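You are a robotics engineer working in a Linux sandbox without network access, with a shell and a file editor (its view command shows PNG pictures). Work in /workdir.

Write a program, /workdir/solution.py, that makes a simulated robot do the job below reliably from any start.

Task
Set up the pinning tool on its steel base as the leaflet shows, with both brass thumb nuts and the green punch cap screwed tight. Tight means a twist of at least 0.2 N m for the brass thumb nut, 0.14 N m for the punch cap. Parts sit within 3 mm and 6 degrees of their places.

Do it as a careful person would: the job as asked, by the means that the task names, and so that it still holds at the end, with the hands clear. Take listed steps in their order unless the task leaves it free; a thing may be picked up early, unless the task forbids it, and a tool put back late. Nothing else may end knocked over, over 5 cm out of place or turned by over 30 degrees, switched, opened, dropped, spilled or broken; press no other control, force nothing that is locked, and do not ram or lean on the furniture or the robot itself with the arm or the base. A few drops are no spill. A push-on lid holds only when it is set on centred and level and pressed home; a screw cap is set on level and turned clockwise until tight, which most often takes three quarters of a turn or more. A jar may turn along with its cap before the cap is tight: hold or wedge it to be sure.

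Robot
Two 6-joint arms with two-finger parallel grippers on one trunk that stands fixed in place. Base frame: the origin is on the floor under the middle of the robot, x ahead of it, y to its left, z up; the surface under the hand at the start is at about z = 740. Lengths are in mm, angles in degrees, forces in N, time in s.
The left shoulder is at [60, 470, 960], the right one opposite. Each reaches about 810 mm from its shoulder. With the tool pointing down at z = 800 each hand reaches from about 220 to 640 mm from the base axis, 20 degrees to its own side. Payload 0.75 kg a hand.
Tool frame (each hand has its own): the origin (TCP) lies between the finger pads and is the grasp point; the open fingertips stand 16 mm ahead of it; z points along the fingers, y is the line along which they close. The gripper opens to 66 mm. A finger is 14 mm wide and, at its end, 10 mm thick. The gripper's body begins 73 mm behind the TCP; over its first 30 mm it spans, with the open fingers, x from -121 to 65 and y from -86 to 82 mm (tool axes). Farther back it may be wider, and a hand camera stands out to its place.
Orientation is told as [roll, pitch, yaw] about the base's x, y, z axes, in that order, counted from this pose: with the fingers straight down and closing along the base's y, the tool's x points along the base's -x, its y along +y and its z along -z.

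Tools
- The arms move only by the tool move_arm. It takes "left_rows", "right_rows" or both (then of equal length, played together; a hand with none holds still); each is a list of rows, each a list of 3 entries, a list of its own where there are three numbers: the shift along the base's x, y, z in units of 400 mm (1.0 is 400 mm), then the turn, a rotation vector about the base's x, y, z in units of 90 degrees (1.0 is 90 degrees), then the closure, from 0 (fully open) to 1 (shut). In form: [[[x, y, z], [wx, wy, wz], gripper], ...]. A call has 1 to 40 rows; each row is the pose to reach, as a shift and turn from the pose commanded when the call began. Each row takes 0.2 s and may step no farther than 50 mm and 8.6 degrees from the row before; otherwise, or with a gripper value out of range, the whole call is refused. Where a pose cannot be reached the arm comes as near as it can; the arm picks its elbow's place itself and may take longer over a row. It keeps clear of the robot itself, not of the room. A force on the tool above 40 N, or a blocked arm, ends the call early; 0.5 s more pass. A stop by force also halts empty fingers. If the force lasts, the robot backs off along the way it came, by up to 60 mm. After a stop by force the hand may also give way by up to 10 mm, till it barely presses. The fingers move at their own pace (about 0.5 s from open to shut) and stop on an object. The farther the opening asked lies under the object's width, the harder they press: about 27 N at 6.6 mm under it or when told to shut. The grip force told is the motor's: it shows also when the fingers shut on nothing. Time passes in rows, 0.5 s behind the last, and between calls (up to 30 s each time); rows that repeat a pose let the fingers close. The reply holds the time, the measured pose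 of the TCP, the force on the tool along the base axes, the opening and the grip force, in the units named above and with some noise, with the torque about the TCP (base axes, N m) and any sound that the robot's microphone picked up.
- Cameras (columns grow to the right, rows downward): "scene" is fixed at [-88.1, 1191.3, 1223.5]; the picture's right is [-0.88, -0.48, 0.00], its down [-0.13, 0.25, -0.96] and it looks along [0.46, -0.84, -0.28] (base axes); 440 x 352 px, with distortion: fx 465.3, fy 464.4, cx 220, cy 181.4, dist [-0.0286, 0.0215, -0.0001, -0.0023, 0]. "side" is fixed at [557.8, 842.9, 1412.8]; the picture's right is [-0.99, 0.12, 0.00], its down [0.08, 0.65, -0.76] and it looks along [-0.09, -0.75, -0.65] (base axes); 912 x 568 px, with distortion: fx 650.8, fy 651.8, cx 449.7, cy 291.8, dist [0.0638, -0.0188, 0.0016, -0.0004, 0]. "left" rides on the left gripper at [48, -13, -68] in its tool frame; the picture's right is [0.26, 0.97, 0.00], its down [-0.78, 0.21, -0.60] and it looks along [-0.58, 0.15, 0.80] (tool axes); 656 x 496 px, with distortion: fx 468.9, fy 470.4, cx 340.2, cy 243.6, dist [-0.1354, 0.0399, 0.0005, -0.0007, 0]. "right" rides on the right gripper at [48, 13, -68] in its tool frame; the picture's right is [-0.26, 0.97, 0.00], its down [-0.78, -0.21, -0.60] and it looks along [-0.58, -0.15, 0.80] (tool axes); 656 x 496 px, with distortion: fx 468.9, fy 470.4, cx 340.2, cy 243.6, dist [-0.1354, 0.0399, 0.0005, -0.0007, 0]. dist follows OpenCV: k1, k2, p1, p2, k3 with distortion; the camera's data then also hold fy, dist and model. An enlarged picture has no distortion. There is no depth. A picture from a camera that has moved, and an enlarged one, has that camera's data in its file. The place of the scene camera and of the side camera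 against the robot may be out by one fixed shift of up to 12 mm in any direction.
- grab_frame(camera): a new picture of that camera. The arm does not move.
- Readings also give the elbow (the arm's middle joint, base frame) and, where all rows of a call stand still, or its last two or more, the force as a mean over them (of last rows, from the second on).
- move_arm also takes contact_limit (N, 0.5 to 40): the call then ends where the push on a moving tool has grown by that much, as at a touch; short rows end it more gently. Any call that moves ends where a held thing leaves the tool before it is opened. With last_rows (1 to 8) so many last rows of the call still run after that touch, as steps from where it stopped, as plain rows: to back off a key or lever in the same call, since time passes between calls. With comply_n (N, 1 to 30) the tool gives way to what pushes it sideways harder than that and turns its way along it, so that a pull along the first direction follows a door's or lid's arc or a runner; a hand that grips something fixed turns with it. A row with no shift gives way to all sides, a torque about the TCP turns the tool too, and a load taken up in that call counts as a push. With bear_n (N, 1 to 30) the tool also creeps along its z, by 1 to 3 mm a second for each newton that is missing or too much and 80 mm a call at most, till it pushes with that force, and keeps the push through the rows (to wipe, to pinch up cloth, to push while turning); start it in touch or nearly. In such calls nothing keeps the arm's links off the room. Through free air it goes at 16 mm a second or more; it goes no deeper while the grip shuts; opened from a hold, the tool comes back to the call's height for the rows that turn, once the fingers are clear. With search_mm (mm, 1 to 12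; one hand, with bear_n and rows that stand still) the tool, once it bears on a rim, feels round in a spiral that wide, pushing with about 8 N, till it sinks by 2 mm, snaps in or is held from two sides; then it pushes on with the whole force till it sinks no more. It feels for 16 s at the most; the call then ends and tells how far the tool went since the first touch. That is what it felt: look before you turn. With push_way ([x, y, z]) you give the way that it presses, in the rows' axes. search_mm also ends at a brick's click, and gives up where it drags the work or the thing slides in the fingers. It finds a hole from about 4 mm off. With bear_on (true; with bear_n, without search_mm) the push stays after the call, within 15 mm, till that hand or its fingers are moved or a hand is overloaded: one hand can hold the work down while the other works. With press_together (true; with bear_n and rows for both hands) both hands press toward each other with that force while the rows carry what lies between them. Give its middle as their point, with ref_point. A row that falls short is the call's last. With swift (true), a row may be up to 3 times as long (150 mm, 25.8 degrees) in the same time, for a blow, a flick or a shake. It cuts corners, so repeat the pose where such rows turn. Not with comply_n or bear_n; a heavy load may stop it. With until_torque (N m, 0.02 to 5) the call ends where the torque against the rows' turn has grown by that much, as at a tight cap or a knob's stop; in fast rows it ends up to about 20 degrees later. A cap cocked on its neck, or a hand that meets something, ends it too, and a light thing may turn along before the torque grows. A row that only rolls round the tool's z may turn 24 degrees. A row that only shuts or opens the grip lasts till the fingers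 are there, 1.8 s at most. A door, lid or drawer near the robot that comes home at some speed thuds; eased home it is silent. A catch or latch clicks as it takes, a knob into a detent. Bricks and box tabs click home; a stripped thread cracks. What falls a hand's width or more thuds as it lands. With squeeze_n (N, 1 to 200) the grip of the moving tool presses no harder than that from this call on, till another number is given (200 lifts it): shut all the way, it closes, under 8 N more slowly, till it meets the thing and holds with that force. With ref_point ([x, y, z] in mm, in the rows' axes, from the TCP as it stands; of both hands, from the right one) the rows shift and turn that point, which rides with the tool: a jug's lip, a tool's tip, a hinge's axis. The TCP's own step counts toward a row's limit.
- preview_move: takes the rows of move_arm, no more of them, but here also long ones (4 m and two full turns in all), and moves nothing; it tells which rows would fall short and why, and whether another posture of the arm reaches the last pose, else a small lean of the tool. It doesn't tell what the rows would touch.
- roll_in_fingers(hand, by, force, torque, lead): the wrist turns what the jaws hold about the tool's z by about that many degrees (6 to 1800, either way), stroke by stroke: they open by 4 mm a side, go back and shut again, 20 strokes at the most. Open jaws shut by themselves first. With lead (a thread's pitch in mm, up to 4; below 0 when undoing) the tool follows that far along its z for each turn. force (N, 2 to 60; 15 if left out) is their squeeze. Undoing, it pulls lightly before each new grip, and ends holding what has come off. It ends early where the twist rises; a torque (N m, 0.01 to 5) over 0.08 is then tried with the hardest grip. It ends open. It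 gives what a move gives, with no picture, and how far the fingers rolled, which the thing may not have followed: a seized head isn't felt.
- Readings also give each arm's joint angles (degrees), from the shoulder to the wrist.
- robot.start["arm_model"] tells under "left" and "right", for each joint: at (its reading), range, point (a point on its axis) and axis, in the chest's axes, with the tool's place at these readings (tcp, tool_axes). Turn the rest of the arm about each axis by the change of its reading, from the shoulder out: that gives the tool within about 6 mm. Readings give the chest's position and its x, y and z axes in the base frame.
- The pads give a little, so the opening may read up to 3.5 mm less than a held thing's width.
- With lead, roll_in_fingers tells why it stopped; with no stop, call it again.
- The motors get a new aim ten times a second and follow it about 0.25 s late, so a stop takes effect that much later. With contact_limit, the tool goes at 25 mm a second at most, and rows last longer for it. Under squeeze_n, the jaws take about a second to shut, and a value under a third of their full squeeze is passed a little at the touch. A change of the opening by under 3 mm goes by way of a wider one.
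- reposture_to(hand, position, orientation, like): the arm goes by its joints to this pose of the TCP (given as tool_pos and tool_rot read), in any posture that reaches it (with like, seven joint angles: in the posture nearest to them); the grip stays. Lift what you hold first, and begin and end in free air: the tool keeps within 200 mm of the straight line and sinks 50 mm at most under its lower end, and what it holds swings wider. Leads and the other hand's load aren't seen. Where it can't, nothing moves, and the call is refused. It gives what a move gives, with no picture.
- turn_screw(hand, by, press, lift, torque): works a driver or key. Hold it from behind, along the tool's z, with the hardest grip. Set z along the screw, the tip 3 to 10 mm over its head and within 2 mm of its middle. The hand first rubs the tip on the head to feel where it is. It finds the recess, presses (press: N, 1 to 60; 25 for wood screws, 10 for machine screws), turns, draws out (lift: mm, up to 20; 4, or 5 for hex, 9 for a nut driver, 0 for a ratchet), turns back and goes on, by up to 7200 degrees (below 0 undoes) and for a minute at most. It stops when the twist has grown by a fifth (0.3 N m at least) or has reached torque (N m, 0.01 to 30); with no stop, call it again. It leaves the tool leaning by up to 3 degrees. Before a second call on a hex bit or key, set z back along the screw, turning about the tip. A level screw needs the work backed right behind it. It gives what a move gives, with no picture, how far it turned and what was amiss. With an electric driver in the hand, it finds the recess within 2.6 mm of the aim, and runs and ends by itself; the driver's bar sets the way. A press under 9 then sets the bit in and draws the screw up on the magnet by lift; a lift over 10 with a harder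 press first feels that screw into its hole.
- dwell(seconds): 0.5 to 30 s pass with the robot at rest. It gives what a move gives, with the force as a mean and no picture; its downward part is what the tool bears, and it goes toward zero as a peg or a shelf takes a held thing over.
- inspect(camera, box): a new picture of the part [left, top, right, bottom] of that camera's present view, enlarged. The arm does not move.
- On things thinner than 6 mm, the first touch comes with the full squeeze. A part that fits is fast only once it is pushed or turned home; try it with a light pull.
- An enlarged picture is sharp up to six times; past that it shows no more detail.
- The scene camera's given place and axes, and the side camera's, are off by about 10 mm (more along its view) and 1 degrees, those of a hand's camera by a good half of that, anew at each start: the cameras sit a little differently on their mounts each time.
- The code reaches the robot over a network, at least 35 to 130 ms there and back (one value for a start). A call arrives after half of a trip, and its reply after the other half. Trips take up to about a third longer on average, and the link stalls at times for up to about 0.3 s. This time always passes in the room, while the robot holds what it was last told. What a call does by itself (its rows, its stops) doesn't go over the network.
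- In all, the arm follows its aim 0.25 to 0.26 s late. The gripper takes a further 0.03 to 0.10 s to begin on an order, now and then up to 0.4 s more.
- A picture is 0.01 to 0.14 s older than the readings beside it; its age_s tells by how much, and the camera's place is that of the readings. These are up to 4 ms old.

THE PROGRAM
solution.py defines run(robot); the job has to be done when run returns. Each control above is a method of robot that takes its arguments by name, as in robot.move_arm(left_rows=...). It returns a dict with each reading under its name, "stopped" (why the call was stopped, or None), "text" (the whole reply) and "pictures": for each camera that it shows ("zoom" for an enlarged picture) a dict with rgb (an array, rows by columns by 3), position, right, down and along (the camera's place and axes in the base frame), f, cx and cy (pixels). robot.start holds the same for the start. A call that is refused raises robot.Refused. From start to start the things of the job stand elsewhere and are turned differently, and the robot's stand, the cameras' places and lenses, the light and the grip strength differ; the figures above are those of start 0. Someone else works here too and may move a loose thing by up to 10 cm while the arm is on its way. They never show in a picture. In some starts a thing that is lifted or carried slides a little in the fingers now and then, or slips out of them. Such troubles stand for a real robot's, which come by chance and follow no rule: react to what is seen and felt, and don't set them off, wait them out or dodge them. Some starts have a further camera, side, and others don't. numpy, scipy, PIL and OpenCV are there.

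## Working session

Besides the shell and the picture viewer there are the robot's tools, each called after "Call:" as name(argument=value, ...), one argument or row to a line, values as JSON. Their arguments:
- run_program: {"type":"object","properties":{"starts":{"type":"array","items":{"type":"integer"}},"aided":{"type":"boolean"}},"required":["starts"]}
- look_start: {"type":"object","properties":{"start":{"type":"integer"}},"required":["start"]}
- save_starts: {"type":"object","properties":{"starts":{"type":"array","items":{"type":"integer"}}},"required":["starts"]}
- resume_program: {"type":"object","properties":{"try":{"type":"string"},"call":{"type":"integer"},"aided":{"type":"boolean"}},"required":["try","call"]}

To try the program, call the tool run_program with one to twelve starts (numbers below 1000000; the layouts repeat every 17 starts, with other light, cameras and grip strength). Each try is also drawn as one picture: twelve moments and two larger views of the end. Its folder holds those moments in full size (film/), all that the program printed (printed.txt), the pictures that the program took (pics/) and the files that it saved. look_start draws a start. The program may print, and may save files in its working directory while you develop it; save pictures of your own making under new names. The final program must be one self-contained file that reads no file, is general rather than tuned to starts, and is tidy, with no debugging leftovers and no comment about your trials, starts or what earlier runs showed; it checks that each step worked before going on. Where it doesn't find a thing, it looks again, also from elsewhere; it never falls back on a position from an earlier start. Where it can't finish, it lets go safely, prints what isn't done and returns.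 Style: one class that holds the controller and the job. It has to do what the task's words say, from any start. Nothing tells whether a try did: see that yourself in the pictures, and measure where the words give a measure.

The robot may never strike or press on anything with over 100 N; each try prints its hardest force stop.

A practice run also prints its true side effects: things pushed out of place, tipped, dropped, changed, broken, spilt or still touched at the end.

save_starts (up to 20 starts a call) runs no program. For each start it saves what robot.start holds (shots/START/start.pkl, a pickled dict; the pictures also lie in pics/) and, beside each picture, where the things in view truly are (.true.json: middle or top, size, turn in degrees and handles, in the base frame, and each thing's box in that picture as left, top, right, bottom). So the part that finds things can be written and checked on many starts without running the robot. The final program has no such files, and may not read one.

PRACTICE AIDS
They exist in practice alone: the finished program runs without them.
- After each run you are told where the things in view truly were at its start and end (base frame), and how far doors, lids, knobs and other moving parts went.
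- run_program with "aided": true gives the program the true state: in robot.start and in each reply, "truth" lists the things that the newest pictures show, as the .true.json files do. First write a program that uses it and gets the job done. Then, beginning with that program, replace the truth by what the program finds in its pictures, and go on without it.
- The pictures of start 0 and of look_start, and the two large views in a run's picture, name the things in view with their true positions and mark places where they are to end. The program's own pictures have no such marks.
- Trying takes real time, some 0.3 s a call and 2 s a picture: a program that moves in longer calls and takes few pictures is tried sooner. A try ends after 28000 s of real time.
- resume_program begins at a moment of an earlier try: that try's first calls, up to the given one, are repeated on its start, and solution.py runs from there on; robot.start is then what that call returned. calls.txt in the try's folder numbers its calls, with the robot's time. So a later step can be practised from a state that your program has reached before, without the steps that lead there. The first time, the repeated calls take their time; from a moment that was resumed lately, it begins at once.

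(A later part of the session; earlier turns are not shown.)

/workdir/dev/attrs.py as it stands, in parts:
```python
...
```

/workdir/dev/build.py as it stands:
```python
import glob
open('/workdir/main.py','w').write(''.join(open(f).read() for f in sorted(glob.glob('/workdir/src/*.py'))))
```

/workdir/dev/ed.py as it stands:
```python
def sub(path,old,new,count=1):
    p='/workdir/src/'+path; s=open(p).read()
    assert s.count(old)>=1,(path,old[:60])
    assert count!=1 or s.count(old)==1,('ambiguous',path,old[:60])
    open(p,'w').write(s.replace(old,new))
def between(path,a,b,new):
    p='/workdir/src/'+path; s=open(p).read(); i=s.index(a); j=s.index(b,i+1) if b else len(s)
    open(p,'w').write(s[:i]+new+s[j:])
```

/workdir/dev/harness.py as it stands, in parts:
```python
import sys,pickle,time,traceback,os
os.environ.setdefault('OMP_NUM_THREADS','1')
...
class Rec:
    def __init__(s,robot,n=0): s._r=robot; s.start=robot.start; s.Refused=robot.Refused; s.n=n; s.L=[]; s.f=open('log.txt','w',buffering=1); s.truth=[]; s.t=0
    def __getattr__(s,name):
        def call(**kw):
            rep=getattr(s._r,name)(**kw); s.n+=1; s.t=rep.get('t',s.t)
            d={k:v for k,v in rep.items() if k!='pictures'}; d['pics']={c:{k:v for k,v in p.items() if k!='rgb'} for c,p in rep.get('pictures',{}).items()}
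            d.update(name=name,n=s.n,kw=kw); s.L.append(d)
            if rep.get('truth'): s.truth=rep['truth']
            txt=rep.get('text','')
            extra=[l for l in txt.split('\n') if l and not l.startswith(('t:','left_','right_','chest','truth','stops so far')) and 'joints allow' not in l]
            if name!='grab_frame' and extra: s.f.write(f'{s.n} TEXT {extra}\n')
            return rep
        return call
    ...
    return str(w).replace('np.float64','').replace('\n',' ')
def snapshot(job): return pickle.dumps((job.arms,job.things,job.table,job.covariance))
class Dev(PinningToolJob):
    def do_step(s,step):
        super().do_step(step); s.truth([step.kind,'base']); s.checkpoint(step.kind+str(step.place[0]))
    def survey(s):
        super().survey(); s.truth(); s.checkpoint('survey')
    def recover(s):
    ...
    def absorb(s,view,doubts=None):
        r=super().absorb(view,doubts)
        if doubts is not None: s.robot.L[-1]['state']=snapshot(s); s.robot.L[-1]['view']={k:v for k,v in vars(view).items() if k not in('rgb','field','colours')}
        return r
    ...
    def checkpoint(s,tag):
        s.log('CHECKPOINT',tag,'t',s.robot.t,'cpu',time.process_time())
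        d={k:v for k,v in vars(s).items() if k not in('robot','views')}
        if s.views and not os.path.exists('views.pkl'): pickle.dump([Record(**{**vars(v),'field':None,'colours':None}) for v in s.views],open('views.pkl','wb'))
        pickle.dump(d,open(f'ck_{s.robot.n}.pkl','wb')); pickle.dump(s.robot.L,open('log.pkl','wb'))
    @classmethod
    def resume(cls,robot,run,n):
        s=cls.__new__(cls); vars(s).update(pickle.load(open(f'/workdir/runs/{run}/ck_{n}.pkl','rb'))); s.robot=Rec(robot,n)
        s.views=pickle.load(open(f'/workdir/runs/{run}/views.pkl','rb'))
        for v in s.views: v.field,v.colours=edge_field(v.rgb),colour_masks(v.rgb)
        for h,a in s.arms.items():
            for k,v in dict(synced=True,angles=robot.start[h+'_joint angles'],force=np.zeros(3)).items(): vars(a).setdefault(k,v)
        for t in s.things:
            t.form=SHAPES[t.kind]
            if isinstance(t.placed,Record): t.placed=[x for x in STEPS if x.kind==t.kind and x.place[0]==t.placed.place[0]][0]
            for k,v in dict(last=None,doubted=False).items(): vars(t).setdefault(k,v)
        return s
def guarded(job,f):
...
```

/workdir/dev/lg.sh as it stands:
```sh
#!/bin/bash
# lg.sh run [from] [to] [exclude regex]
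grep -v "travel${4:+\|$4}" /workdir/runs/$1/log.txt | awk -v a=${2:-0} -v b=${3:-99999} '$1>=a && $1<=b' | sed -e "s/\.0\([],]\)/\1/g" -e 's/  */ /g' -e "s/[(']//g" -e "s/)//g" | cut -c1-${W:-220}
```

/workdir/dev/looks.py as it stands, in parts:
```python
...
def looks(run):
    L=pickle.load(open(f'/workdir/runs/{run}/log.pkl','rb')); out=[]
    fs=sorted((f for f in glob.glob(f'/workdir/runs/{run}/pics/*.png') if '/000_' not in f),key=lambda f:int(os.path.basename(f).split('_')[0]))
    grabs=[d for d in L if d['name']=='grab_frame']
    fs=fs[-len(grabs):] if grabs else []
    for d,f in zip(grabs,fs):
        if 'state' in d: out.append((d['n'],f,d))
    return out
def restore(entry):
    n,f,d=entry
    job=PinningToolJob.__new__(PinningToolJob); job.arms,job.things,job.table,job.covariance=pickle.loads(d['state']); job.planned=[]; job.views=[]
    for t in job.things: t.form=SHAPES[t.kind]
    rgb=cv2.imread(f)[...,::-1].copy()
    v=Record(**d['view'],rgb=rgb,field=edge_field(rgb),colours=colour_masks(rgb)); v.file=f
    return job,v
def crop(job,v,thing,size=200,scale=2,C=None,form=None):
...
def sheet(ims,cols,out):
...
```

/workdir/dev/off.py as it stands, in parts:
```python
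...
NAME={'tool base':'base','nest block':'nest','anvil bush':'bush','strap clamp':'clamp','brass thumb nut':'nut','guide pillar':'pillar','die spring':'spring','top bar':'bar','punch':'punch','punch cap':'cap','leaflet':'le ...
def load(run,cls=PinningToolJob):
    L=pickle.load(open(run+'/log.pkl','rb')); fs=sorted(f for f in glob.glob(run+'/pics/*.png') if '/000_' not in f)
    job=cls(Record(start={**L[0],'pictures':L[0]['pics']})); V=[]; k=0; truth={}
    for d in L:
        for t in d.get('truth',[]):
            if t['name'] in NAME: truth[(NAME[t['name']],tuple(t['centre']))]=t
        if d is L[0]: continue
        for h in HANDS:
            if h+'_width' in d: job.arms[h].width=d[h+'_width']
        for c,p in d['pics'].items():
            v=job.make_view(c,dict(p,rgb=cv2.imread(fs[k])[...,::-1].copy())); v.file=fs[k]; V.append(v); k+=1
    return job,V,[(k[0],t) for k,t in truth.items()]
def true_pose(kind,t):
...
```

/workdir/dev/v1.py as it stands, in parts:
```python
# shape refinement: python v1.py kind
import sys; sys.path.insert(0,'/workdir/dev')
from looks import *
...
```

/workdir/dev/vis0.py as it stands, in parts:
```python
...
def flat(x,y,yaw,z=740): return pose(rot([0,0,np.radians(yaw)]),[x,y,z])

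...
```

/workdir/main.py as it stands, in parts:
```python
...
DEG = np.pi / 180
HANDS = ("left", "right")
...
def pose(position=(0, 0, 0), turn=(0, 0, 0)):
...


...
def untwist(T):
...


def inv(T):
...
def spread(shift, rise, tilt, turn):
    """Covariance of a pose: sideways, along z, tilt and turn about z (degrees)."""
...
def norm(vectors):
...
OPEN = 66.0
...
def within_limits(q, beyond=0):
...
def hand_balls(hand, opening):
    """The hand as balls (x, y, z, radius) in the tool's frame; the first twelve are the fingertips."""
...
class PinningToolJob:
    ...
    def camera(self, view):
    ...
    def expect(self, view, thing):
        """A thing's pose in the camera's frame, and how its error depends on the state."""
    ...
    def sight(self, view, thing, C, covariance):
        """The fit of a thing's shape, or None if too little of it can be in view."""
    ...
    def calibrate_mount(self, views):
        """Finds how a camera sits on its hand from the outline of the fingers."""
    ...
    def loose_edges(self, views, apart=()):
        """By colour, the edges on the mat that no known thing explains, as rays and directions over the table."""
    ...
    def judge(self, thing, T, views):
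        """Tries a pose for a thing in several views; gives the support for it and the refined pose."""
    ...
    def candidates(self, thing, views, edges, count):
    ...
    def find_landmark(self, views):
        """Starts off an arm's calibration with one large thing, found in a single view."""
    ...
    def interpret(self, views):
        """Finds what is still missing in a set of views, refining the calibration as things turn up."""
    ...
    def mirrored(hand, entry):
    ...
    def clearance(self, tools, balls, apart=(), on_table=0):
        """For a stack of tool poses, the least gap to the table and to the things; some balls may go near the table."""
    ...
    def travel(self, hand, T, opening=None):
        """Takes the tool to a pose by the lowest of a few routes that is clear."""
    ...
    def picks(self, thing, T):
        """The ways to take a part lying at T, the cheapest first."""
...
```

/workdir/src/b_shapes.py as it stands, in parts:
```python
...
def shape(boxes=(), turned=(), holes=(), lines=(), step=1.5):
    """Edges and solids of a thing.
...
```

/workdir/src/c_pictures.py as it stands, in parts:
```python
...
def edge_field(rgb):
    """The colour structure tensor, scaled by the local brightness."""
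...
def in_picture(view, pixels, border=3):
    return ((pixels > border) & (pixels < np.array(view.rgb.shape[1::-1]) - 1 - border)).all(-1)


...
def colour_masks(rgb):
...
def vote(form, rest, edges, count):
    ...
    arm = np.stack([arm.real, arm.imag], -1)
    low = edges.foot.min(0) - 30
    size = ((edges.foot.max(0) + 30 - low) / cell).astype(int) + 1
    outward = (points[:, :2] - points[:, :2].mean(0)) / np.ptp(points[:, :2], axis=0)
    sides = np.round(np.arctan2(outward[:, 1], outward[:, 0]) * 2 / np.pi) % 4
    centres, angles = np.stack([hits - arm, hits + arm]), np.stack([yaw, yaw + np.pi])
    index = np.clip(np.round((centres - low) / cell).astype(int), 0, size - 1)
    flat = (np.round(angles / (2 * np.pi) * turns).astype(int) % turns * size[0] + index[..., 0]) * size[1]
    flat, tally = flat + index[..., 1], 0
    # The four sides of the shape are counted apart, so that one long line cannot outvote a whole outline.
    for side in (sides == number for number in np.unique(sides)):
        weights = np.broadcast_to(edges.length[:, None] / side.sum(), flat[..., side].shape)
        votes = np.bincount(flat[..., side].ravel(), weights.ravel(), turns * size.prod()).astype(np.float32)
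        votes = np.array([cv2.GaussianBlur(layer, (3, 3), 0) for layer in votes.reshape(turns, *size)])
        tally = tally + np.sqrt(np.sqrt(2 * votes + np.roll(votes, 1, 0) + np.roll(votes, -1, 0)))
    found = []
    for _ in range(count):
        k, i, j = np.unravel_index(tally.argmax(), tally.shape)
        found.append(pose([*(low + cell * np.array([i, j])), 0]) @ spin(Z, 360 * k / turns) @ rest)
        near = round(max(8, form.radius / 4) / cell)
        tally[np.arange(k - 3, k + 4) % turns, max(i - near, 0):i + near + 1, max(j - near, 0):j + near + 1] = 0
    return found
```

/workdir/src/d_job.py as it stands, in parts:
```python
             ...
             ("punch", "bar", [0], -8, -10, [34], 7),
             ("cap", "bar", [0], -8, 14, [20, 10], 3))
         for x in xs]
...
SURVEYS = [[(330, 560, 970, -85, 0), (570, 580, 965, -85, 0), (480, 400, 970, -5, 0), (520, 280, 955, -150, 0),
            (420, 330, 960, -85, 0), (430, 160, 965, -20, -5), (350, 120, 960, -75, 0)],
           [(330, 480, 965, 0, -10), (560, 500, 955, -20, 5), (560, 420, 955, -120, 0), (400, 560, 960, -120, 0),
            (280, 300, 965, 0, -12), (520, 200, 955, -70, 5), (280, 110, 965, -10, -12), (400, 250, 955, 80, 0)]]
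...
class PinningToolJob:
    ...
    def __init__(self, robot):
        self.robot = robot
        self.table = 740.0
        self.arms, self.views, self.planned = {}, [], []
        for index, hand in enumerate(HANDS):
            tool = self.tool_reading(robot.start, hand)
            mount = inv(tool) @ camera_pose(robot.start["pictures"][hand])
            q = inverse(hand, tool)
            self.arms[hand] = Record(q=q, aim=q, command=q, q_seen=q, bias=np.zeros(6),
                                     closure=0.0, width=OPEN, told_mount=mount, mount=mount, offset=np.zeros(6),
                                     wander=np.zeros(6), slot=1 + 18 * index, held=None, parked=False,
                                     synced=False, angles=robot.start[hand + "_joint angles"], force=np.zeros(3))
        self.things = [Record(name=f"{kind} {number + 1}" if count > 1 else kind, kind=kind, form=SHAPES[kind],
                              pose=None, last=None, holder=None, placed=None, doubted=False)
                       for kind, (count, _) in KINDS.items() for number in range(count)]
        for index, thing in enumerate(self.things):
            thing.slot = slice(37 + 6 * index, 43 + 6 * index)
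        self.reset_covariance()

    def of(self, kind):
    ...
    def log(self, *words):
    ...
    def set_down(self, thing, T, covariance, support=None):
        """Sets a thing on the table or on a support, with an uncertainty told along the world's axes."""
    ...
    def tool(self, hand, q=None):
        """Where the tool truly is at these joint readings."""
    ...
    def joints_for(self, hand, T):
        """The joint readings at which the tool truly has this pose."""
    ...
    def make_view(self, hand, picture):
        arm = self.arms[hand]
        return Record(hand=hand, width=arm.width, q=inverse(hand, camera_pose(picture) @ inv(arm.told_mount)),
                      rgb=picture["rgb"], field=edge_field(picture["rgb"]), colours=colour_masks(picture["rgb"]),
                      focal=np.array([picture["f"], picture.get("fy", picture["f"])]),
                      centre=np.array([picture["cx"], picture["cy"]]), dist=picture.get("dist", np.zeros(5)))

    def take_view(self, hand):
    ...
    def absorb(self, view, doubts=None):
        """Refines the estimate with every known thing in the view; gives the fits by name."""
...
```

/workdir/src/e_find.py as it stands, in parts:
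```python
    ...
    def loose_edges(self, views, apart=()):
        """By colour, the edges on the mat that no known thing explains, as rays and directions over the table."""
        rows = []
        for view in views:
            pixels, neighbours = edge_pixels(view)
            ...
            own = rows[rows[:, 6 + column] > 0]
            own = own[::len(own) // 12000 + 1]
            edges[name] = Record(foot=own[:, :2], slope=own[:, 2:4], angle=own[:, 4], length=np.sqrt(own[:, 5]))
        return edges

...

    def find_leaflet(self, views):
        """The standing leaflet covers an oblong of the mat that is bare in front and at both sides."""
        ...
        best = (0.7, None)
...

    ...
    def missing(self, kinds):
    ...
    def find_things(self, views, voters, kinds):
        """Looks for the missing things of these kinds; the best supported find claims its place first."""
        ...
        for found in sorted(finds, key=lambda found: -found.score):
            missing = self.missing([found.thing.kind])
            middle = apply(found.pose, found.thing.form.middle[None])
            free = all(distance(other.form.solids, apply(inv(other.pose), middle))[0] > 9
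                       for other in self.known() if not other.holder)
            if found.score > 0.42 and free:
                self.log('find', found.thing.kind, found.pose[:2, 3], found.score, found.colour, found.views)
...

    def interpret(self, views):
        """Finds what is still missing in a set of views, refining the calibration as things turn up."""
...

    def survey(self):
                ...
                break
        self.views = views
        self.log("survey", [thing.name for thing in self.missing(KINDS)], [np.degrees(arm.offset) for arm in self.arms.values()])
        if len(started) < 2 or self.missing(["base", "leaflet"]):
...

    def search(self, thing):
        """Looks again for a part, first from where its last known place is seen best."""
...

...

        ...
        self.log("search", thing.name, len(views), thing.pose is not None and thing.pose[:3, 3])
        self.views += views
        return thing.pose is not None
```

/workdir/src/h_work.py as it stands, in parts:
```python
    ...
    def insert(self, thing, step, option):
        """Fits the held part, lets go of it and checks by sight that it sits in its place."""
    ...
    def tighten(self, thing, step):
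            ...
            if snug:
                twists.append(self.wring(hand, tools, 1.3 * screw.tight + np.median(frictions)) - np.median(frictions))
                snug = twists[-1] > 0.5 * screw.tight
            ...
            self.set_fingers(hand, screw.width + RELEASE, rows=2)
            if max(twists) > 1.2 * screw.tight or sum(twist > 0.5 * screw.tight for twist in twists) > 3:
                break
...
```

```bash
cd /workdir; dev/lg.sh 019_start9 | head -90; python3 - <<'EOF'
import pickle
L=pickle.load(open('/workdir/runs/019_start9/log.pkl','rb'))
last=None
for d in L:
    for t in d.get('truth',[]):
        if t['name']=='punch cap':
            v=(t['centre'],t['yaw'],t['tilt'],t['foot_top_z'])
            if last!=v: print(d['n'],v)
            last=v
EOF
```

```text
642 plan cap left 1.26 False [-61.72 54.52 59.98 -0.5 62.19 -19.95]
644 doubt cap 0.66 0.73 [ 1.32 -0.93 -2.37 0.03 0.55 0.11]
644 look {base: 0.79, cap: 0.73}
647 steer 2 1.75
648 look {cap: 0.65}
649 steer 0 0.59
650 gripped cap 29.90 31.60
653 look {cap: 0.71, rack: 0.82, bar: 0.85, pillar 2: 0.8, nut 1: 0.82}
654 steer 0 1.31
655 steer 0 1.65
656 look {cap: 0.69, rack: 0.8, bar: 0.89, pillar 2: 0.75, nut 1: 0.86}
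656 align 0 [-0.27 1. ] 1.20
657 align 1 [ 0.62 -0.43] -0.10
657 seat [464.18 127.32 813.91] part [-0.57 0.56 23.9 0.21 0.03 -0.03]
658 lower 0 5.38 [-0.19 -0.45] [0.4, -0.1, 0.7]
659 lower 0 0.38 [ 0.18 -1.08] [0.1, -0.9, 0.2]
659 align 0 [-0.18 1.08] 0.38
660 align 1 [ 0.17 -0.25] -0.41
660 seat [464.18 127.32 813.91] part [-0.14 0.27 13.59 0.41 0.26 -0.06]
661 lower 0 5.30 [-0.1 0.08] [-0.5, -0.3, 0.3]
662 lower 0 4.39 [ 0.31 -0.18] [-1.5, 0.8, 4.8]
663 lower 3 -0.50 [0.11 1.05] [0.1, -0.6, 3.2]
664 seated cap [-1.05 -8.3 17.68]
667 look {rack: 0.82, bar: 0.87, pillar 2: 0.79, cap: 0.67, nut 1: 0.85}
667 placed cap True 0.92 3.28 0.04
669 doubt cap 0.29 0.66 [ 0.01 1.14 0.66 -0.39 -0.36 -0.03]
669 look {rack: 0.79, bar: 0.83, clamp 2: 0.93, cap: 0.66, nut 2: 0.85}
670 steer 0 1.19
672 stroke 0 3.28 [0.53 0.06 4.18] 29.80 0.05 27.00 [0]
674 steer 0 1.60
676 stroke 1 2.41 [-0.37 -0.71 1.08] 29.90 0.05 26.90 [0]
681 steer 3 1.10
683 stroke 2 1.55 [-0.42 0.63 2. ] 29.70 0.02 27.00 [0]
686 steer 1 1.78
688 stroke 3 0.68 [0.76 0.71 2.48] 29.80 0.06 27.20 [0]
691 steer 1 1.81
693 stroke 4 0.00 [-0.93 1.05 -0.12] 29.70 0.02 27.20 [0]
695 look {bar: 0.8, pillar 1: 0.79, cap: 0.67, nut 1: 0.88}
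695 progress 0.292783143551366, 1.5663993134364773, 0.5155745062426493
697 steer 1 1.64
699 stroke 5 0.00 [-0.44 0.47 -1.14] 29.90 0.07 26.90 [0]
701 steer 0 0.19
703 stroke 6 0.00 [0.07 0.01 0.28] 30.00 0.05 27.00 [0]
705 steer 0 1.81
707 TEXT [stopped in row 3 left hand: the torque grew by the amount asked; the commanded pose is now the measured one]
707 stopped stopped in row 3 left hand: the torque grew by the amount asked; the commanded pose is now the measured one
707 stroke 7 0.00 [ 0.27 -0.43 1.77] 29.90 -0.07 26.80 [0]
710 steer 1 1.00
712 wring 0 0.24 30.50
712 stroke 8 0.00 [ 0.03 0.97 -0.73] 30.50 -0.03 27.30 [0, 0.1867211246017685]
715 tightened cap [0, 0.1867211246017685]
716 look {rack: 0.78, bar: 0.85, clamp 2: 0.9, cap: 0.7, nut 2: 0.86}
716 placed cap True 0.80 -0.14 0.84
716 TRUTH [base, [448, 128, 768], -87, 0, [740, 796], cap, [462, 127, 832], 154, 0, [815, 850]]
716 CHECKPOINT cap0 t 1397.80 cpu 15.64
716 TRUTH [base, [448, 128, 768], -87, 0, [740, 796], nest, [445, 127, 766], -87, 0, [760, 772], bush, [462, 128, 772], 130, 0, [760, 784], clamp, [429, 71, 776], -87, 0, [772, 781], pillar, [467, 196, 788], -77, 2, [745
716 CHECKPOINT recover t 1397.80 cpu 15.67
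719 CHECKPOINT end t 1405.70 cpu 15.73
643 ([325.0, -28.0, 757.0], 126.0, 0, [740.0, 775.0])
650 ([325.0, -28.0, 758.0], 125.0, 0, [740.0, 775.0])
651 ([325.0, -27.0, 777.0], 126.0, 1, [759.0, 794.0])
652 ([460.0, 129.0, 878.0], 142.0, 1, [860.0, 896.0])
654 ([462.0, 127.0, 867.0], 143.0, 1, [850.0, 885.0])
655 ([462.0, 126.0, 858.0], 143.0, 1, [840.0, 876.0])
657 ([461.0, 127.0, 857.0], 142.0, 1, [839.0, 875.0])
658 ([461.0, 126.0, 852.0], 142.0, 1, [835.0, 870.0])
659 ([462.0, 126.0, 848.0], 142.0, 1, [830.0, 865.0])
660 ([462.0, 127.0, 847.0], 142.0, 0, [829.0, 864.0])
661 ([462.0, 127.0, 842.0], 142.0, 0, [825.0, 860.0])
662 ([462.0, 126.0, 841.0], 142.0, 0, [824.0, 859.0])
663 ([462.0, 127.0, 837.0], 142.0, 0, [819.0, 854.0])
665 ([461.0, 127.0, 837.0], 142.0, 0, [819.0, 854.0])
671 ([462.0, 127.0, 837.0], 142.0, 0, [819.0, 854.0])
672 ([461.0, 127.0, 836.0], -8.0, 0, [818.0, 854.0])
673 ([461.0, 127.0, 836.0], -8.0, 0, [818.0, 853.0])
675 ([460.0, 128.0, 836.0], -8.0, 0, [818.0, 854.0])
676 ([460.0, 128.0, 836.0], -158.0, 1, [818.0, 854.0])
677 ([460.0, 128.0, 835.0], -158.0, 0, [818.0, 853.0])
682 ([461.0, 127.0, 835.0], -158.0, 0, [818.0, 853.0])
683 ([461.0, 127.0, 835.0], 53.0, 1, [817.0, 853.0])
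684 ([461.0, 127.0, 835.0], 52.0, 0, [817.0, 852.0])
687 ([462.0, 126.0, 835.0], 52.0, 0, [817.0, 853.0])
688 ([464.0, 127.0, 835.0], -98.0, 1, [817.0, 853.0])
689 ([463.0, 127.0, 834.0], -97.0, 0, [817.0, 852.0])
692 ([462.0, 128.0, 834.0], -97.0, 0, [816.0, 852.0])
693 ([462.0, 128.0, 834.0], 113.0, 1, [816.0, 852.0])
694 ([461.0, 128.0, 833.0], 113.0, 0, [816.0, 851.0])
698 ([462.0, 128.0, 834.0], 112.0, 0, [816.0, 851.0])
699 ([460.0, 127.0, 833.0], -38.0, 1, [815.0, 851.0])
700 ([461.0, 128.0, 833.0], -37.0, 0, [815.0, 850.0])
702 ([461.0, 127.0, 833.0], -38.0, 0, [815.0, 850.0])
703 ([460.0, 127.0, 833.0], 173.0, 1, [815.0, 850.0])
704 ([461.0, 127.0, 832.0], 173.0, 0, [815.0, 850.0])
707 ([462.0, 127.0, 832.0], 158.0, 0, [815.0, 850.0])
712 ([462.0, 127.0, 832.0], 153.0, 0, [815.0, 850.0])
713 ([462.0, 127.0, 832.0], 154.0, 0, [815.0, 850.0])
```

```bash
cd /workdir
cat > /tmp/e.py <<'EOF'
import sys; sys.path.insert(0,'/workdir/dev')
from ed import *
sub('d_job.py','[20, 10], 3))','[20, 10], 4.5))')
sub('h_work.py','1.3 * screw.tight','1.4 * screw.tight')
sub('h_work.py','if max(twists) > 1.2 * screw.tight','if max(twists) > 1.3 * screw.tight')
sub('c_pictures.py','np.array(view.rgb.shape[1::-1]) - 1 - border','view.size - 1 - border')
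sub('d_job.py','''rgb=picture["rgb"], field=edge_field(picture["rgb"]), colours=colour_masks(picture["rgb"]),
''','''field=edge_field(picture["rgb"]), colours=colour_masks(picture["rgb"]),
                      size=np.array(picture["rgb"].shape[1::-1]),
''')
sub('e_find.py','''        self.views = views
''','''        self.remember(views)
''')
sub('e_find.py','''        self.views += views
''','''        self.remember(views)
''')
sub('e_find.py','''    def find_leaflet(''','''    def remember(self, views):
        """Keeps of these views what tells where the mat is bare."""
        self.views += [Record(**{**vars(view), "field": None, "colours": {"mat": view.colours["mat"]}}) for view in views]

    def find_leaflet(''')
EOF
python3 /tmp/e.py && python3 dev/build.py
python3 - <<'EOF'
p='/workdir/dev/harness.py'; s=open(p).read()
s=s.replace("def snapshot(job): return pickle.dumps((job.arms,job.things,job.table,job.covariance))","""def snapshot(job):
    forms=[t.form for t in job.things]
    for t in job.things: t.form=None
    r=pickle.dumps((job.arms,job.things,job.table,job.covariance.astype(np.float32)))
    for t,f in zip(job.things,forms): t.form=f
    return r""")
s=s.replace("pickle.dump([Record(**{**vars(v),'field':None,'colours':None}) for v in s.views],open('views.pkl','wb'))","pickle.dump(s.views,open('views.pkl','wb'))")
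s=s.replace("        for v in s.views: v.field,v.colours=edge_field(v.rgb),colour_masks(v.rgb)\n","")
s=s.replace("pickle.dump(s.robot.L,open('log.pkl','wb'))","s.robot.flush()")
s=s.replace("    def __getattr__(s,name):","    def flush(s):\n        with open('log.pkl','ab') as f: pickle.dump(s.L,f)\n        s.L=[]\n    def __getattr__(s,name):")
s=s.replace("s.truth=[]; s.t=0","s.truth=[]; s.t=0; s.L.append({**{k:v for k,v in robot.start.items() if k!='pictures'},'name':'start','n':n,'pics':{c:{k:v for k,v in p.items() if k!='rgb'} for c,p in robot.start.get('pictures',{}).items()}})")
s=s.replace("'cpu',time.process_time())","'cpu',time.process_time(),'MB',resource.getrusage(0).ru_maxrss//1000)").replace("import sys,pickle","import resource,sys,pickle")
s=s.replace("if doubts is not None: s.robot","if doubts is not None and s.robot.L: s.robot")
open(p,'w').write(s)
p='/workdir/dev/off.py'; s=open(p).read()
s=s.replace("def load(run,cls","def readlog(run):\n    L=[]; f=open(run+'/log.pkl','rb')\n    while True:\n        try: L+=pickle.load(f)\n        except EOFError: return L\ndef load(run,cls")
s=s.replace("L=pickle.load(open(run+'/log.pkl','rb')); fs","L=readlog(run); fs")
s=s.replace("v=job.make_view(c,dict(p,rgb=cv2.imread(fs[k])[...,::-1].copy()));","rgb=cv2.imread(fs[k])[...,::-1].copy(); v=job.make_view(c,dict(p,rgb=rgb)); v.rgb=rgb;")
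open(p,'w').write(s)
p='/workdir/dev/looks.py'; s=open(p).read()
s=s.replace("pickle.load(open(f'/workdir/runs/{run}/log.pkl','rb'))","readlog(f'/workdir/runs/{run}')").replace("v.file=f","v.file=f; v.size=np.array([656,496])").replace("job.planned=[];","job.covariance=job.covariance.astype(float); job.planned=[];")
open(p,'w').write(s)
EOF
cat dev/u6.py; free -m
```

```text
from off import *
class J(PinningToolJob):
    def debug(s,f,missing,free):
        d=[norm(apply(true_pose(k,t),f.thing.form.middle[None])-apply(f.pose,f.thing.form.middle[None]))[0] for k,t in s.truth if k==f.thing.kind] if f.thing.kind!="rack" else [0]
        ok=d and min(d)<10
        if ok or (f.score>.42 and free): print('   ',f.thing.kind,'TRUE' if ok else 'false',np.round(f.pose[:2,3]),f'{f.score:.2f} c{f.colour:.2f} v{f.views}','' if free else 'taken',end=';')
for run in sys.argv[1:]:
    job,V,truth=load(run,J); job.truth=truth; t0=time.time(); print(run)
    for h in HANDS:
        vs=[v for v in V if v.hand==h]; job.calibrate_mount([vs[i] for i in(0,3,5,7)])
        print(h,job.find_landmark(vs[::-1]),[t.name for t in job.known()],np.degrees(job.arms[h].offset),round(time.time()-t0,1))
    print('leaflet',job.find_leaflet(V))
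    job.find_things(V,LANDMARKS); print(round(time.time()-t0,1))
    for v in V: job.absorb(v)
    job.find_things(V,('spring','cap','nut','bush','clamp','punch')); print(round(time.time()-t0,1))
    for v in V: job.absorb(v)
    print('missing',[t.name for t in job.things if t.pose is None],[np.degrees(a.offset) for a in job.arms.values()],job.table)
    for t in job.known():
        if t.kind=='leaflet': print('leaflet',apply(t.pose,t.form.middle[None]),[x['centre'] for k,x in truth if k=='leaflet'],end=' '); continue
        d=[apply(t.pose,t.form.middle[None])[0]-x['centre'] for k,x in truth if k==t.kind]
        print(t.name,np.round(min(d,key=norm)[:2],1) if d else None,end=' ')
    print(round(time.time()-t0,1))
               total        used        free      shared  buff/cache   available
Mem:            3987         316        3711          13         167        3670
Swap:              0           0           0
```

```bash
cd /workdir; cat > dev/w1.py <<'EOF'
# offline survey replay: python w1.py runs/...
from off import *
import resource
cv2.setNumThreads(1)
VERB=int(__import__('os').environ.get('V',0))
class J(PinningToolJob):
    def log(s,*w):
        if VERB: print('  ',*[f'{x:.2f}' if isinstance(x,float) else x for x in w])
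for run in sys.argv[1:]:
    job,V,truth=load(run,J); t0=time.process_time(); print(run,len(V))
    for h in HANDS:
        vs=[v for v in V if v.hand==h]; job.calibrate_mount([vs[i] for i in(0,3,5,7)])
        job.find_landmark(vs[::-1])
    job.find_leaflet(V); job.interpret(V)
    print('missing',[t.name for t in job.things if t.pose is None],round(time.process_time()-t0,1),resource.getrusage(0).ru_maxrss//1000)
EOF
cd dev; python3 w1.py ../runs/009_start0 ../runs/009_start3 ../runs/009_start4 & python3 w1.py ../runs/009_start7 ../runs/009_start12 ../runs/009_start14 ../runs/009_start16; wait
```

```text
../runs/009_start0 18
missing [] 23.7 461
../runs/009_start3 18
missing [] 22.7 522
../runs/009_start4 18
missing ['punch'] 29.1 522
../runs/009_start7 18
missing ['punch'] 32.0 466
../runs/009_start12 18
missing ['bush', 'punch'] 29.2 498
../runs/009_start14 18
missing [] 29.4 522
../runs/009_start16 18
missing [] 29.3 522
```

```bash
cd /workdir; cat > dev/w2.py <<'EOF'
from looks import *
cv2.setNumThreads(1)
ims=[]
for run,kind in (('009_start4','punch'),('009_start7','punch'),('009_start12','punch'),('009_start12','bush')):
    job,V,truth=load('../runs/'+run)
    for h in HANDS:
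        vs=[v for v in V if v.hand==h]; job.calibrate_mount([vs[i] for i in(0,3,5,7)])
        job.find_landmark(vs[::-1])
    job.find_leaflet(V); job.interpret(V)
    t=job.of(kind)[0]; tr=[x for k,x in truth if k==kind][0]; T=true_pose(kind,tr)
    b=job.of('base')[0]; d=b.pose[:3,3]-[*[x for k,x in truth if k=='base'][0]['centre'][:2],b.pose[2,3]]; T[:3,3]+=d
    f=job.judge(t,T,V); print(run,kind,tr['centre'],f.score,f.colour,f.views,untwist(inv(T)@f.pose))
    edges=job.loose_edges(V)
    print([(c.pose[:2,3].round(),round(c.score,2)) for c in job.candidates(t,V,edges,6)],len(edges[KINDS[kind][1]].foot))
    t.pose=f.pose; k=0
    for v in sorted(V,key=lambda v:norm(job.camera(v)[0][:3,3]-T[:3,3])):
        C=job.expect(v,t)[0]; r=job.sight(v,t,C,spread(1,1,1,1))
        if r and k<5: ims.append(crop(job,v,t,100,3,r.pose)); k+=1; print('   ',round(r.score,2),round(r.share,2),round(r.length))
    ims+=[np.zeros((300,300,3),np.uint8)]*(5-k)
    t.pose=None
sheet(ims,5,'/tmp/m.png')
EOF
cd dev; python3 w2.py
```

```text
009_start4 punch [397.0, 175.0, 746.0] 0.551755752524623 0.7073381748963639 4 [ 0.16  2.15  0.99  0.06 -0.   -0.01]
[(array([ 414., -340.]), np.float64(0.42)), (array([ 412., -359.]), np.float64(0.41)), (array([ 411., -359.]), np.float64(0.42)), (array([ 411., -283.]), np.float64(0.37)), (array([ 379., -392.]), np.float64(0.35)), (array([ 414., -329.]), np.float64(0.34))] 10231
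    0.59 1.0 201
    0.49 1.0 192
    0.59 1.0 183
    0.62 1.0 94
009_start7 punch [768.0, 359.0, 746.0] 0.4987260210586757 0.5788245017945394 3 [-0.03  3.58 -0.21  0.03  0.   -0.  ]
[(array([ 409., -409.]), np.float64(0.39)), (array([ 515., -391.]), np.float64(0.38)), (array([ 515., -408.]), np.float64(0.36)), (array([ 517., -335.]), np.float64(0.37)), (array([ 514., -419.]), np.float64(0.3)), (array([ 408., -394.]), np.float64(0.43))] 11294
    0.56 1.0 142
    0.6 1.0 142
    0.34 1.0 107
009_start12 punch [424.0, 392.0, 746.0] 0.6956246243567001 0.8619343509411475 2 [ 0.1   0.23  0.64 -0.01  0.    0.  ]
[(array([ 411., -236.]), np.float64(0.39)), (array([ 410., -312.]), np.float64(0.43)), (array([ 410., -312.]), np.float64(0.42)), (array([ 407., -284.]), np.float64(0.35)), (array([557., 523.]), np.float64(0.3)), (array([ 412., -248.]), np.float64(0.31))] 9731
    0.76 0.44 93
    0.69 1.0 185
009_start12 bush [399.0, 513.0, 752.0] 0.7862674476011291 0.9717741935483871 1 [ 0.09  1.06 -0.    0.    0.    0.  ]
[(array([404., 510.]), np.float64(0.79)), (array([ 567., -282.]), np.float64(0.34)), (array([ 444., -275.]), np.float64(0.22)), (array([ 564., -512.]), np.float64(0.3)), (array([ 437., -285.]), np.float64(0.22)), (array([ 434., -272.]), np.float64(0.19))] 5065
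    0.8 1.0 144
```

View /tmp/m.png

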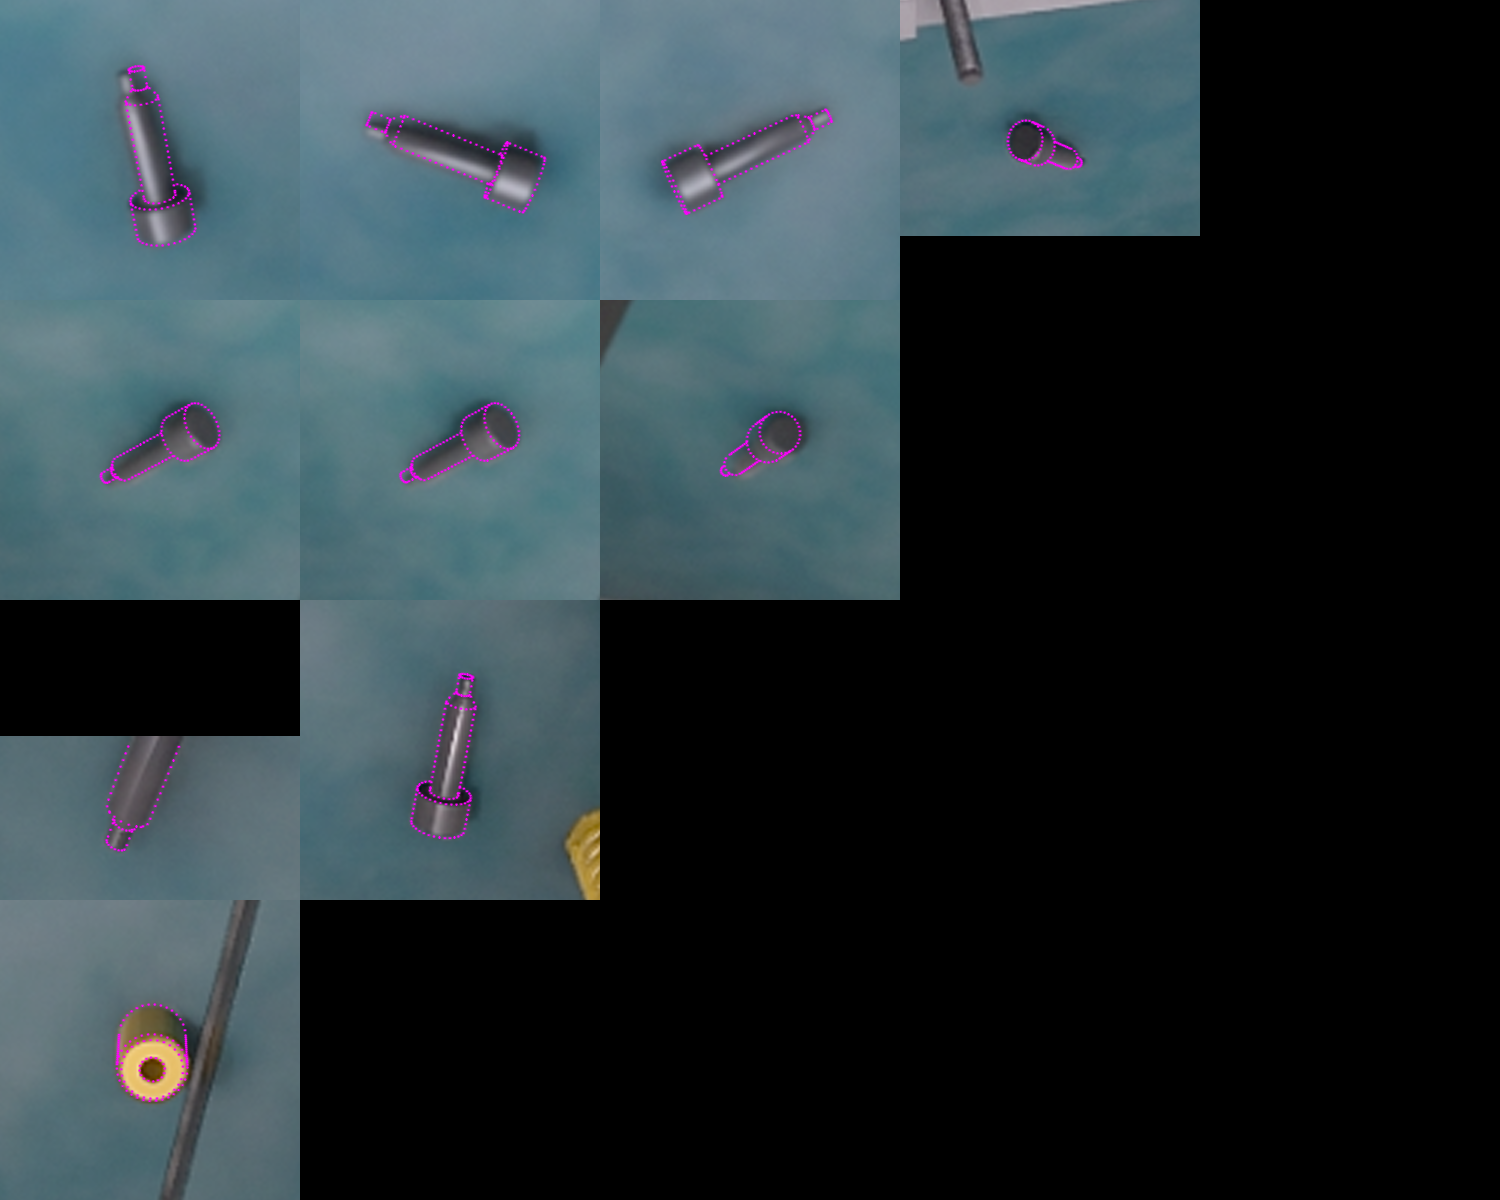

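```bash
cd /workdir; cat > /tmp/e.py <<'EOF'
import sys; sys.path.insert(0,'/workdir/dev')
from ed import *
sub('e_find.py','''            own = own[::len(own) // 12000 + 1]
            edges[name] = Record(foot=own[:, :2], slope=own[:, 2:4], angle=own[:, 4], length=np.sqrt(own[:, 5]))
''','''            # Where edges crowd, as in clutter, each counts less, and most of them are left out.
            cells, crowd = tuple(((own[:, :2] - [140, -560]) / 5).astype(int).T), np.zeros((153, 257))
            np.add.at(crowd, cells, np.sqrt(own[:, 5]))
            weight = np.sqrt(own[:, 5]) / (cv2.GaussianBlur(crowd, (0, 0), 4)[cells] + 20)
            chosen = np.searchsorted(np.cumsum(weight), np.arange(0.5, weight.sum() - 1, max(weight.sum() / 6000, 0.1)))
            edges[name] = Record(foot=own[chosen, :2], slope=own[chosen, 2:4], angle=own[chosen, 4])
''')
sub('c_pictures.py','''        weights = np.broadcast_to(edges.length[:, None] / side.sum(), flat[..., side].shape)
        votes = np.bincount(flat[..., side].ravel(), weights.ravel(), turns * size.prod()).astype(np.float32)
''','''        votes = np.bincount(flat[..., side].ravel(), None, turns * size.prod()).astype(np.float32) / side.sum()
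''')
EOF
python3 /tmp/e.py && python3 dev/build.py; cd dev;  V=1 python3 w1.py ../runs/009_start0 ../runs/009_start3 ../runs/009_start4 > /tmp/o1 & V=1 python3 w1.py ../runs/009_start7 ../runs/009_start12 ../runs/009_start14 ../runs/009_start16 >/tmp/o2; wait; cat /tmp/o1 /tmp/o2 | grep "runs\|missing\|find punch\|find clamp\|find bush" 
```

```text
../runs/009_start0 18
   find bush [395.29  41.8 ] 0.87 0.94 4
   find clamp [387.98 -23.92] 0.86 0.92 5
   find clamp [ 548.51 -105.25] 0.85 0.98 5
   find punch [587.3   76.44] 0.62 0.85 6
   find clamp [ 776.03 -213.63] 0.47 0.59 2
missing [] 28.5 486
../runs/009_start3 18
   find clamp [275.69  -6.96] 0.85 0.92 4
   find clamp [427.5  -80.87] 0.84 0.92 4
   find bush [433.37 432.16] 0.83 0.96 2
   find punch [314.54 379.24] 0.83 0.90 3
   find punch [ 356.52 -340.15] 0.44 0.98 3
missing [] 30.2 520
../runs/009_start4 18
   find clamp [ 611.69 -182.95] 0.84 0.92 6
   find clamp [ 508.8  -118.57] 0.83 0.93 5
   find bush [346.77 325.58] 0.79 0.74 3
   find punch [389.54 194.11] 0.55 0.70 4
   find punch [ 411.49 -371.99] 0.42 0.70 2
   find punch [389.52 194.05] 0.55 0.71 4
missing ['punch'] 32.1 520
../runs/009_start7 18
   find clamp [400.59 -73.71] 0.85 0.89 5
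   find clamp [ 424.97 -202.44] 0.84 0.94 4
   find bush [425.2  179.53] 0.81 0.94 4
   find punch [322.61 672.22] 0.43 0.98 1
missing ['punch'] 37.7 478
../runs/009_start12 18
   find clamp [ 558.59 -141.71] 0.86 0.94 5
   find clamp [ 405.26 -177.08] 0.85 0.94 4
   find bush [404.1  509.69] 0.79 0.97 1
   find punch [ 408.94 -313.18] 0.45 0.95 3
   find punch [ 697.14 -184.11] 0.42 1.00 3
   find bush [403.91 510.11] 0.79 0.97 1
   find bush [403.13 510.07] 0.78 0.97 1
   find punch [407.18 388.14] 0.67 0.85 2
   find bush [403.9  510.24] 0.79 0.97 1
   find bush [403.28 510.21] 0.78 0.97 1
missing ['bush'] 33.4 520
../runs/009_start14 18
   find clamp [ 414.52 -224.92] 0.88 0.98 5
   find clamp [ 341.05 -189.4 ] 0.85 0.99 3
   find bush [494.77 105.04] 0.84 0.85 4
   find punch [356.48 184.33] 0.48 0.89 5
   find punch [356.53 181.69] 0.77 0.95 5
missing [] 29.6 545
../runs/009_start16 18
   find clamp [476.29 154.03] 0.85 0.96 6
   find bush [531.04 438.36] 0.79 0.98 5
   find clamp [ 381.83 -119.92] 0.72 0.79 4
   find clamp [283.59 -39.46] 0.43 0.97 6
   find punch [563.08 192.08] 0.60 0.97 6
missing [] 32.8 546
```

```bash
cd /workdir; cat > /tmp/e.py <<'EOF'
import sys; sys.path.insert(0,'/workdir/dev')
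from ed import *
between('c_pictures.py','        votes = np.bincount(','    found = []','''        votes = np.zeros((turns, *size), np.float32)
        np.add.at(votes.ravel(), flat[..., side].ravel(), np.float32(1 / side.sum()))
        for layer in votes:
            cv2.GaussianBlur(layer, (3, 3), 0, layer)
        for k in range(turns):
            tally[k] += np.sqrt(np.sqrt(2 * votes[k] + votes[k - 1] + votes[(k + 1) % turns]))
''')
sub('c_pictures.py','flat, tally = flat + index[..., 1], 0','flat, tally = flat + index[..., 1], np.zeros((turns, *size), np.float32)')
between('e_find.py','            if found.score > 0.42 and free:','    def interpret(','''            if missing and free and found.score > 0.42 and found.colour > 0.4:
                self.log('find', found.thing.kind, found.pose[:2, 3], found.score, found.colour, found.views)
                if found.score > 0.56 and found.views > 1:
                    self.set_down(missing[0], found.pose, spread(2, 0.1, 0.1, min(3, 100 / found.thing.form.radius)))
                else:
                    self.guesses.append(found)
        self.guesses = [found for found in self.guesses if self.missing([found.thing.kind])]

''')
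sub('d_job.py','self.arms, self.views, self.planned = {}, [], []','self.arms, self.views, self.guesses, self.planned = {}, [], [], []')
between('e_find.py','    def search(',None,'''    def near_stations(self, thing, T):
        """Hand poses from which a part lying at T is seen from near by."""
        stations = [(option.hand, T @ option.grip @ pose(-back * Z))
                    for option in self.picks(thing, T)[:1] for back in (130, 90)]
        return [(hand, tool) for hand, tool in stations if within_limits(self.joints_for(hand, tool), 2 * DEG)
                and self.clearance(tool[None], hand_balls(hand, OPEN))[0] > 12]

    def search(self, thing):
        """Looks again for a part: closely at whatever may be it, else from where its last place is seen best."""
        if thing.pose is not None:
            thing.last, thing.pose = thing.pose, None
        near, thing.doubted = self.of("base")[0].pose if thing.last is None else thing.last, False

        def off_centre(station):
            hand, T = station
            return norm((inv(T @ self.arms[hand].mount) @ near)[:3, 3] - [0, -60, 300])

        stations = [(hand, self.mirrored(hand, entry)) for entries in SURVEYS for entry in entries for hand in HANDS]
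        stations.sort(key=off_centre)
        views, tried = [], []
        while stations and thing.pose is None:
            guesses = [found for found in self.guesses if found.thing.kind == thing.kind and len(tried) < 6
                       and all(norm(found.pose[:3, 3] - place) > 25 for place in tried)]
            if guesses:
                thing.last = max(guesses, key=lambda found: found.score).pose
                tried.append(thing.last[:3, 3])
            for hand, T in self.near_stations(thing, thing.last) if guesses else [stations.pop(0)]:
                self.travel(hand, T, OPEN)
                views.append(self.take_view(hand))
                self.absorb(views[-1])
            if len(views) > 1:
                self.find_things(views, views[-2:], [thing.kind])
        self.log("search", thing.name, len(views), thing.pose is not None and thing.pose[:3, 3])
        self.remember(views)
''')
sub('e_find.py','''            missing = self.missing([found.thing.kind])
            middle''','''            missing = sorted(self.missing([found.thing.kind]), key=lambda thing: thing is not wanted[thing.kind])
            middle''') if 0 else None
EOF
python3 /tmp/e.py && python3 dev/build.py; python3 dev/attrs.py | grep -v top
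python3 - <<'EOF'
p='/workdir/dev/harness.py'; s=open(p).read()
s=s.replace("    def survey(s):","""    def candidates(s,*a):
        with open(f'/tmp/lock{os.getpid()%2}','w') as f:
            fcntl.flock(f,fcntl.LOCK_EX); return super().candidates(*a)
    def survey(s):""").replace("import resource,","import fcntl,resource,")
s=s.replace("s.robot=Rec(robot,n)\n","s.robot=Rec(robot,n); vars(s).setdefault('guesses',[])\n")
open(p,'w').write(s)
EOF
cd dev;  V=1 python3 w1.py ../runs/009_start0 | grep "runs\|missing\|find punch" & python3 w1.py ../runs/009_start14; wait
cat > /workdir/solution.py <<'EOF'
import sys; sys.path.insert(0,'/workdir/dev')
from harness import *
def run(robot):
    job=Dev(Rec(robot)); guarded(job,job.run)
EOF
cp /workdir/solution.py /workdir/dev/fresh.py
```

```text
undefined methods: set()
unused: ['__init__']
long lines [534, 749, 872, 976, 1199, 1297, 1300, 1437, 1578, 1624, 1626, 1641] 1690
../runs/009_start0 18
   find punch [587.3   76.44] 0.62 0.85 6
missing [] 27.7 335
../runs/009_start14 18
missing [] 33.9 335
```

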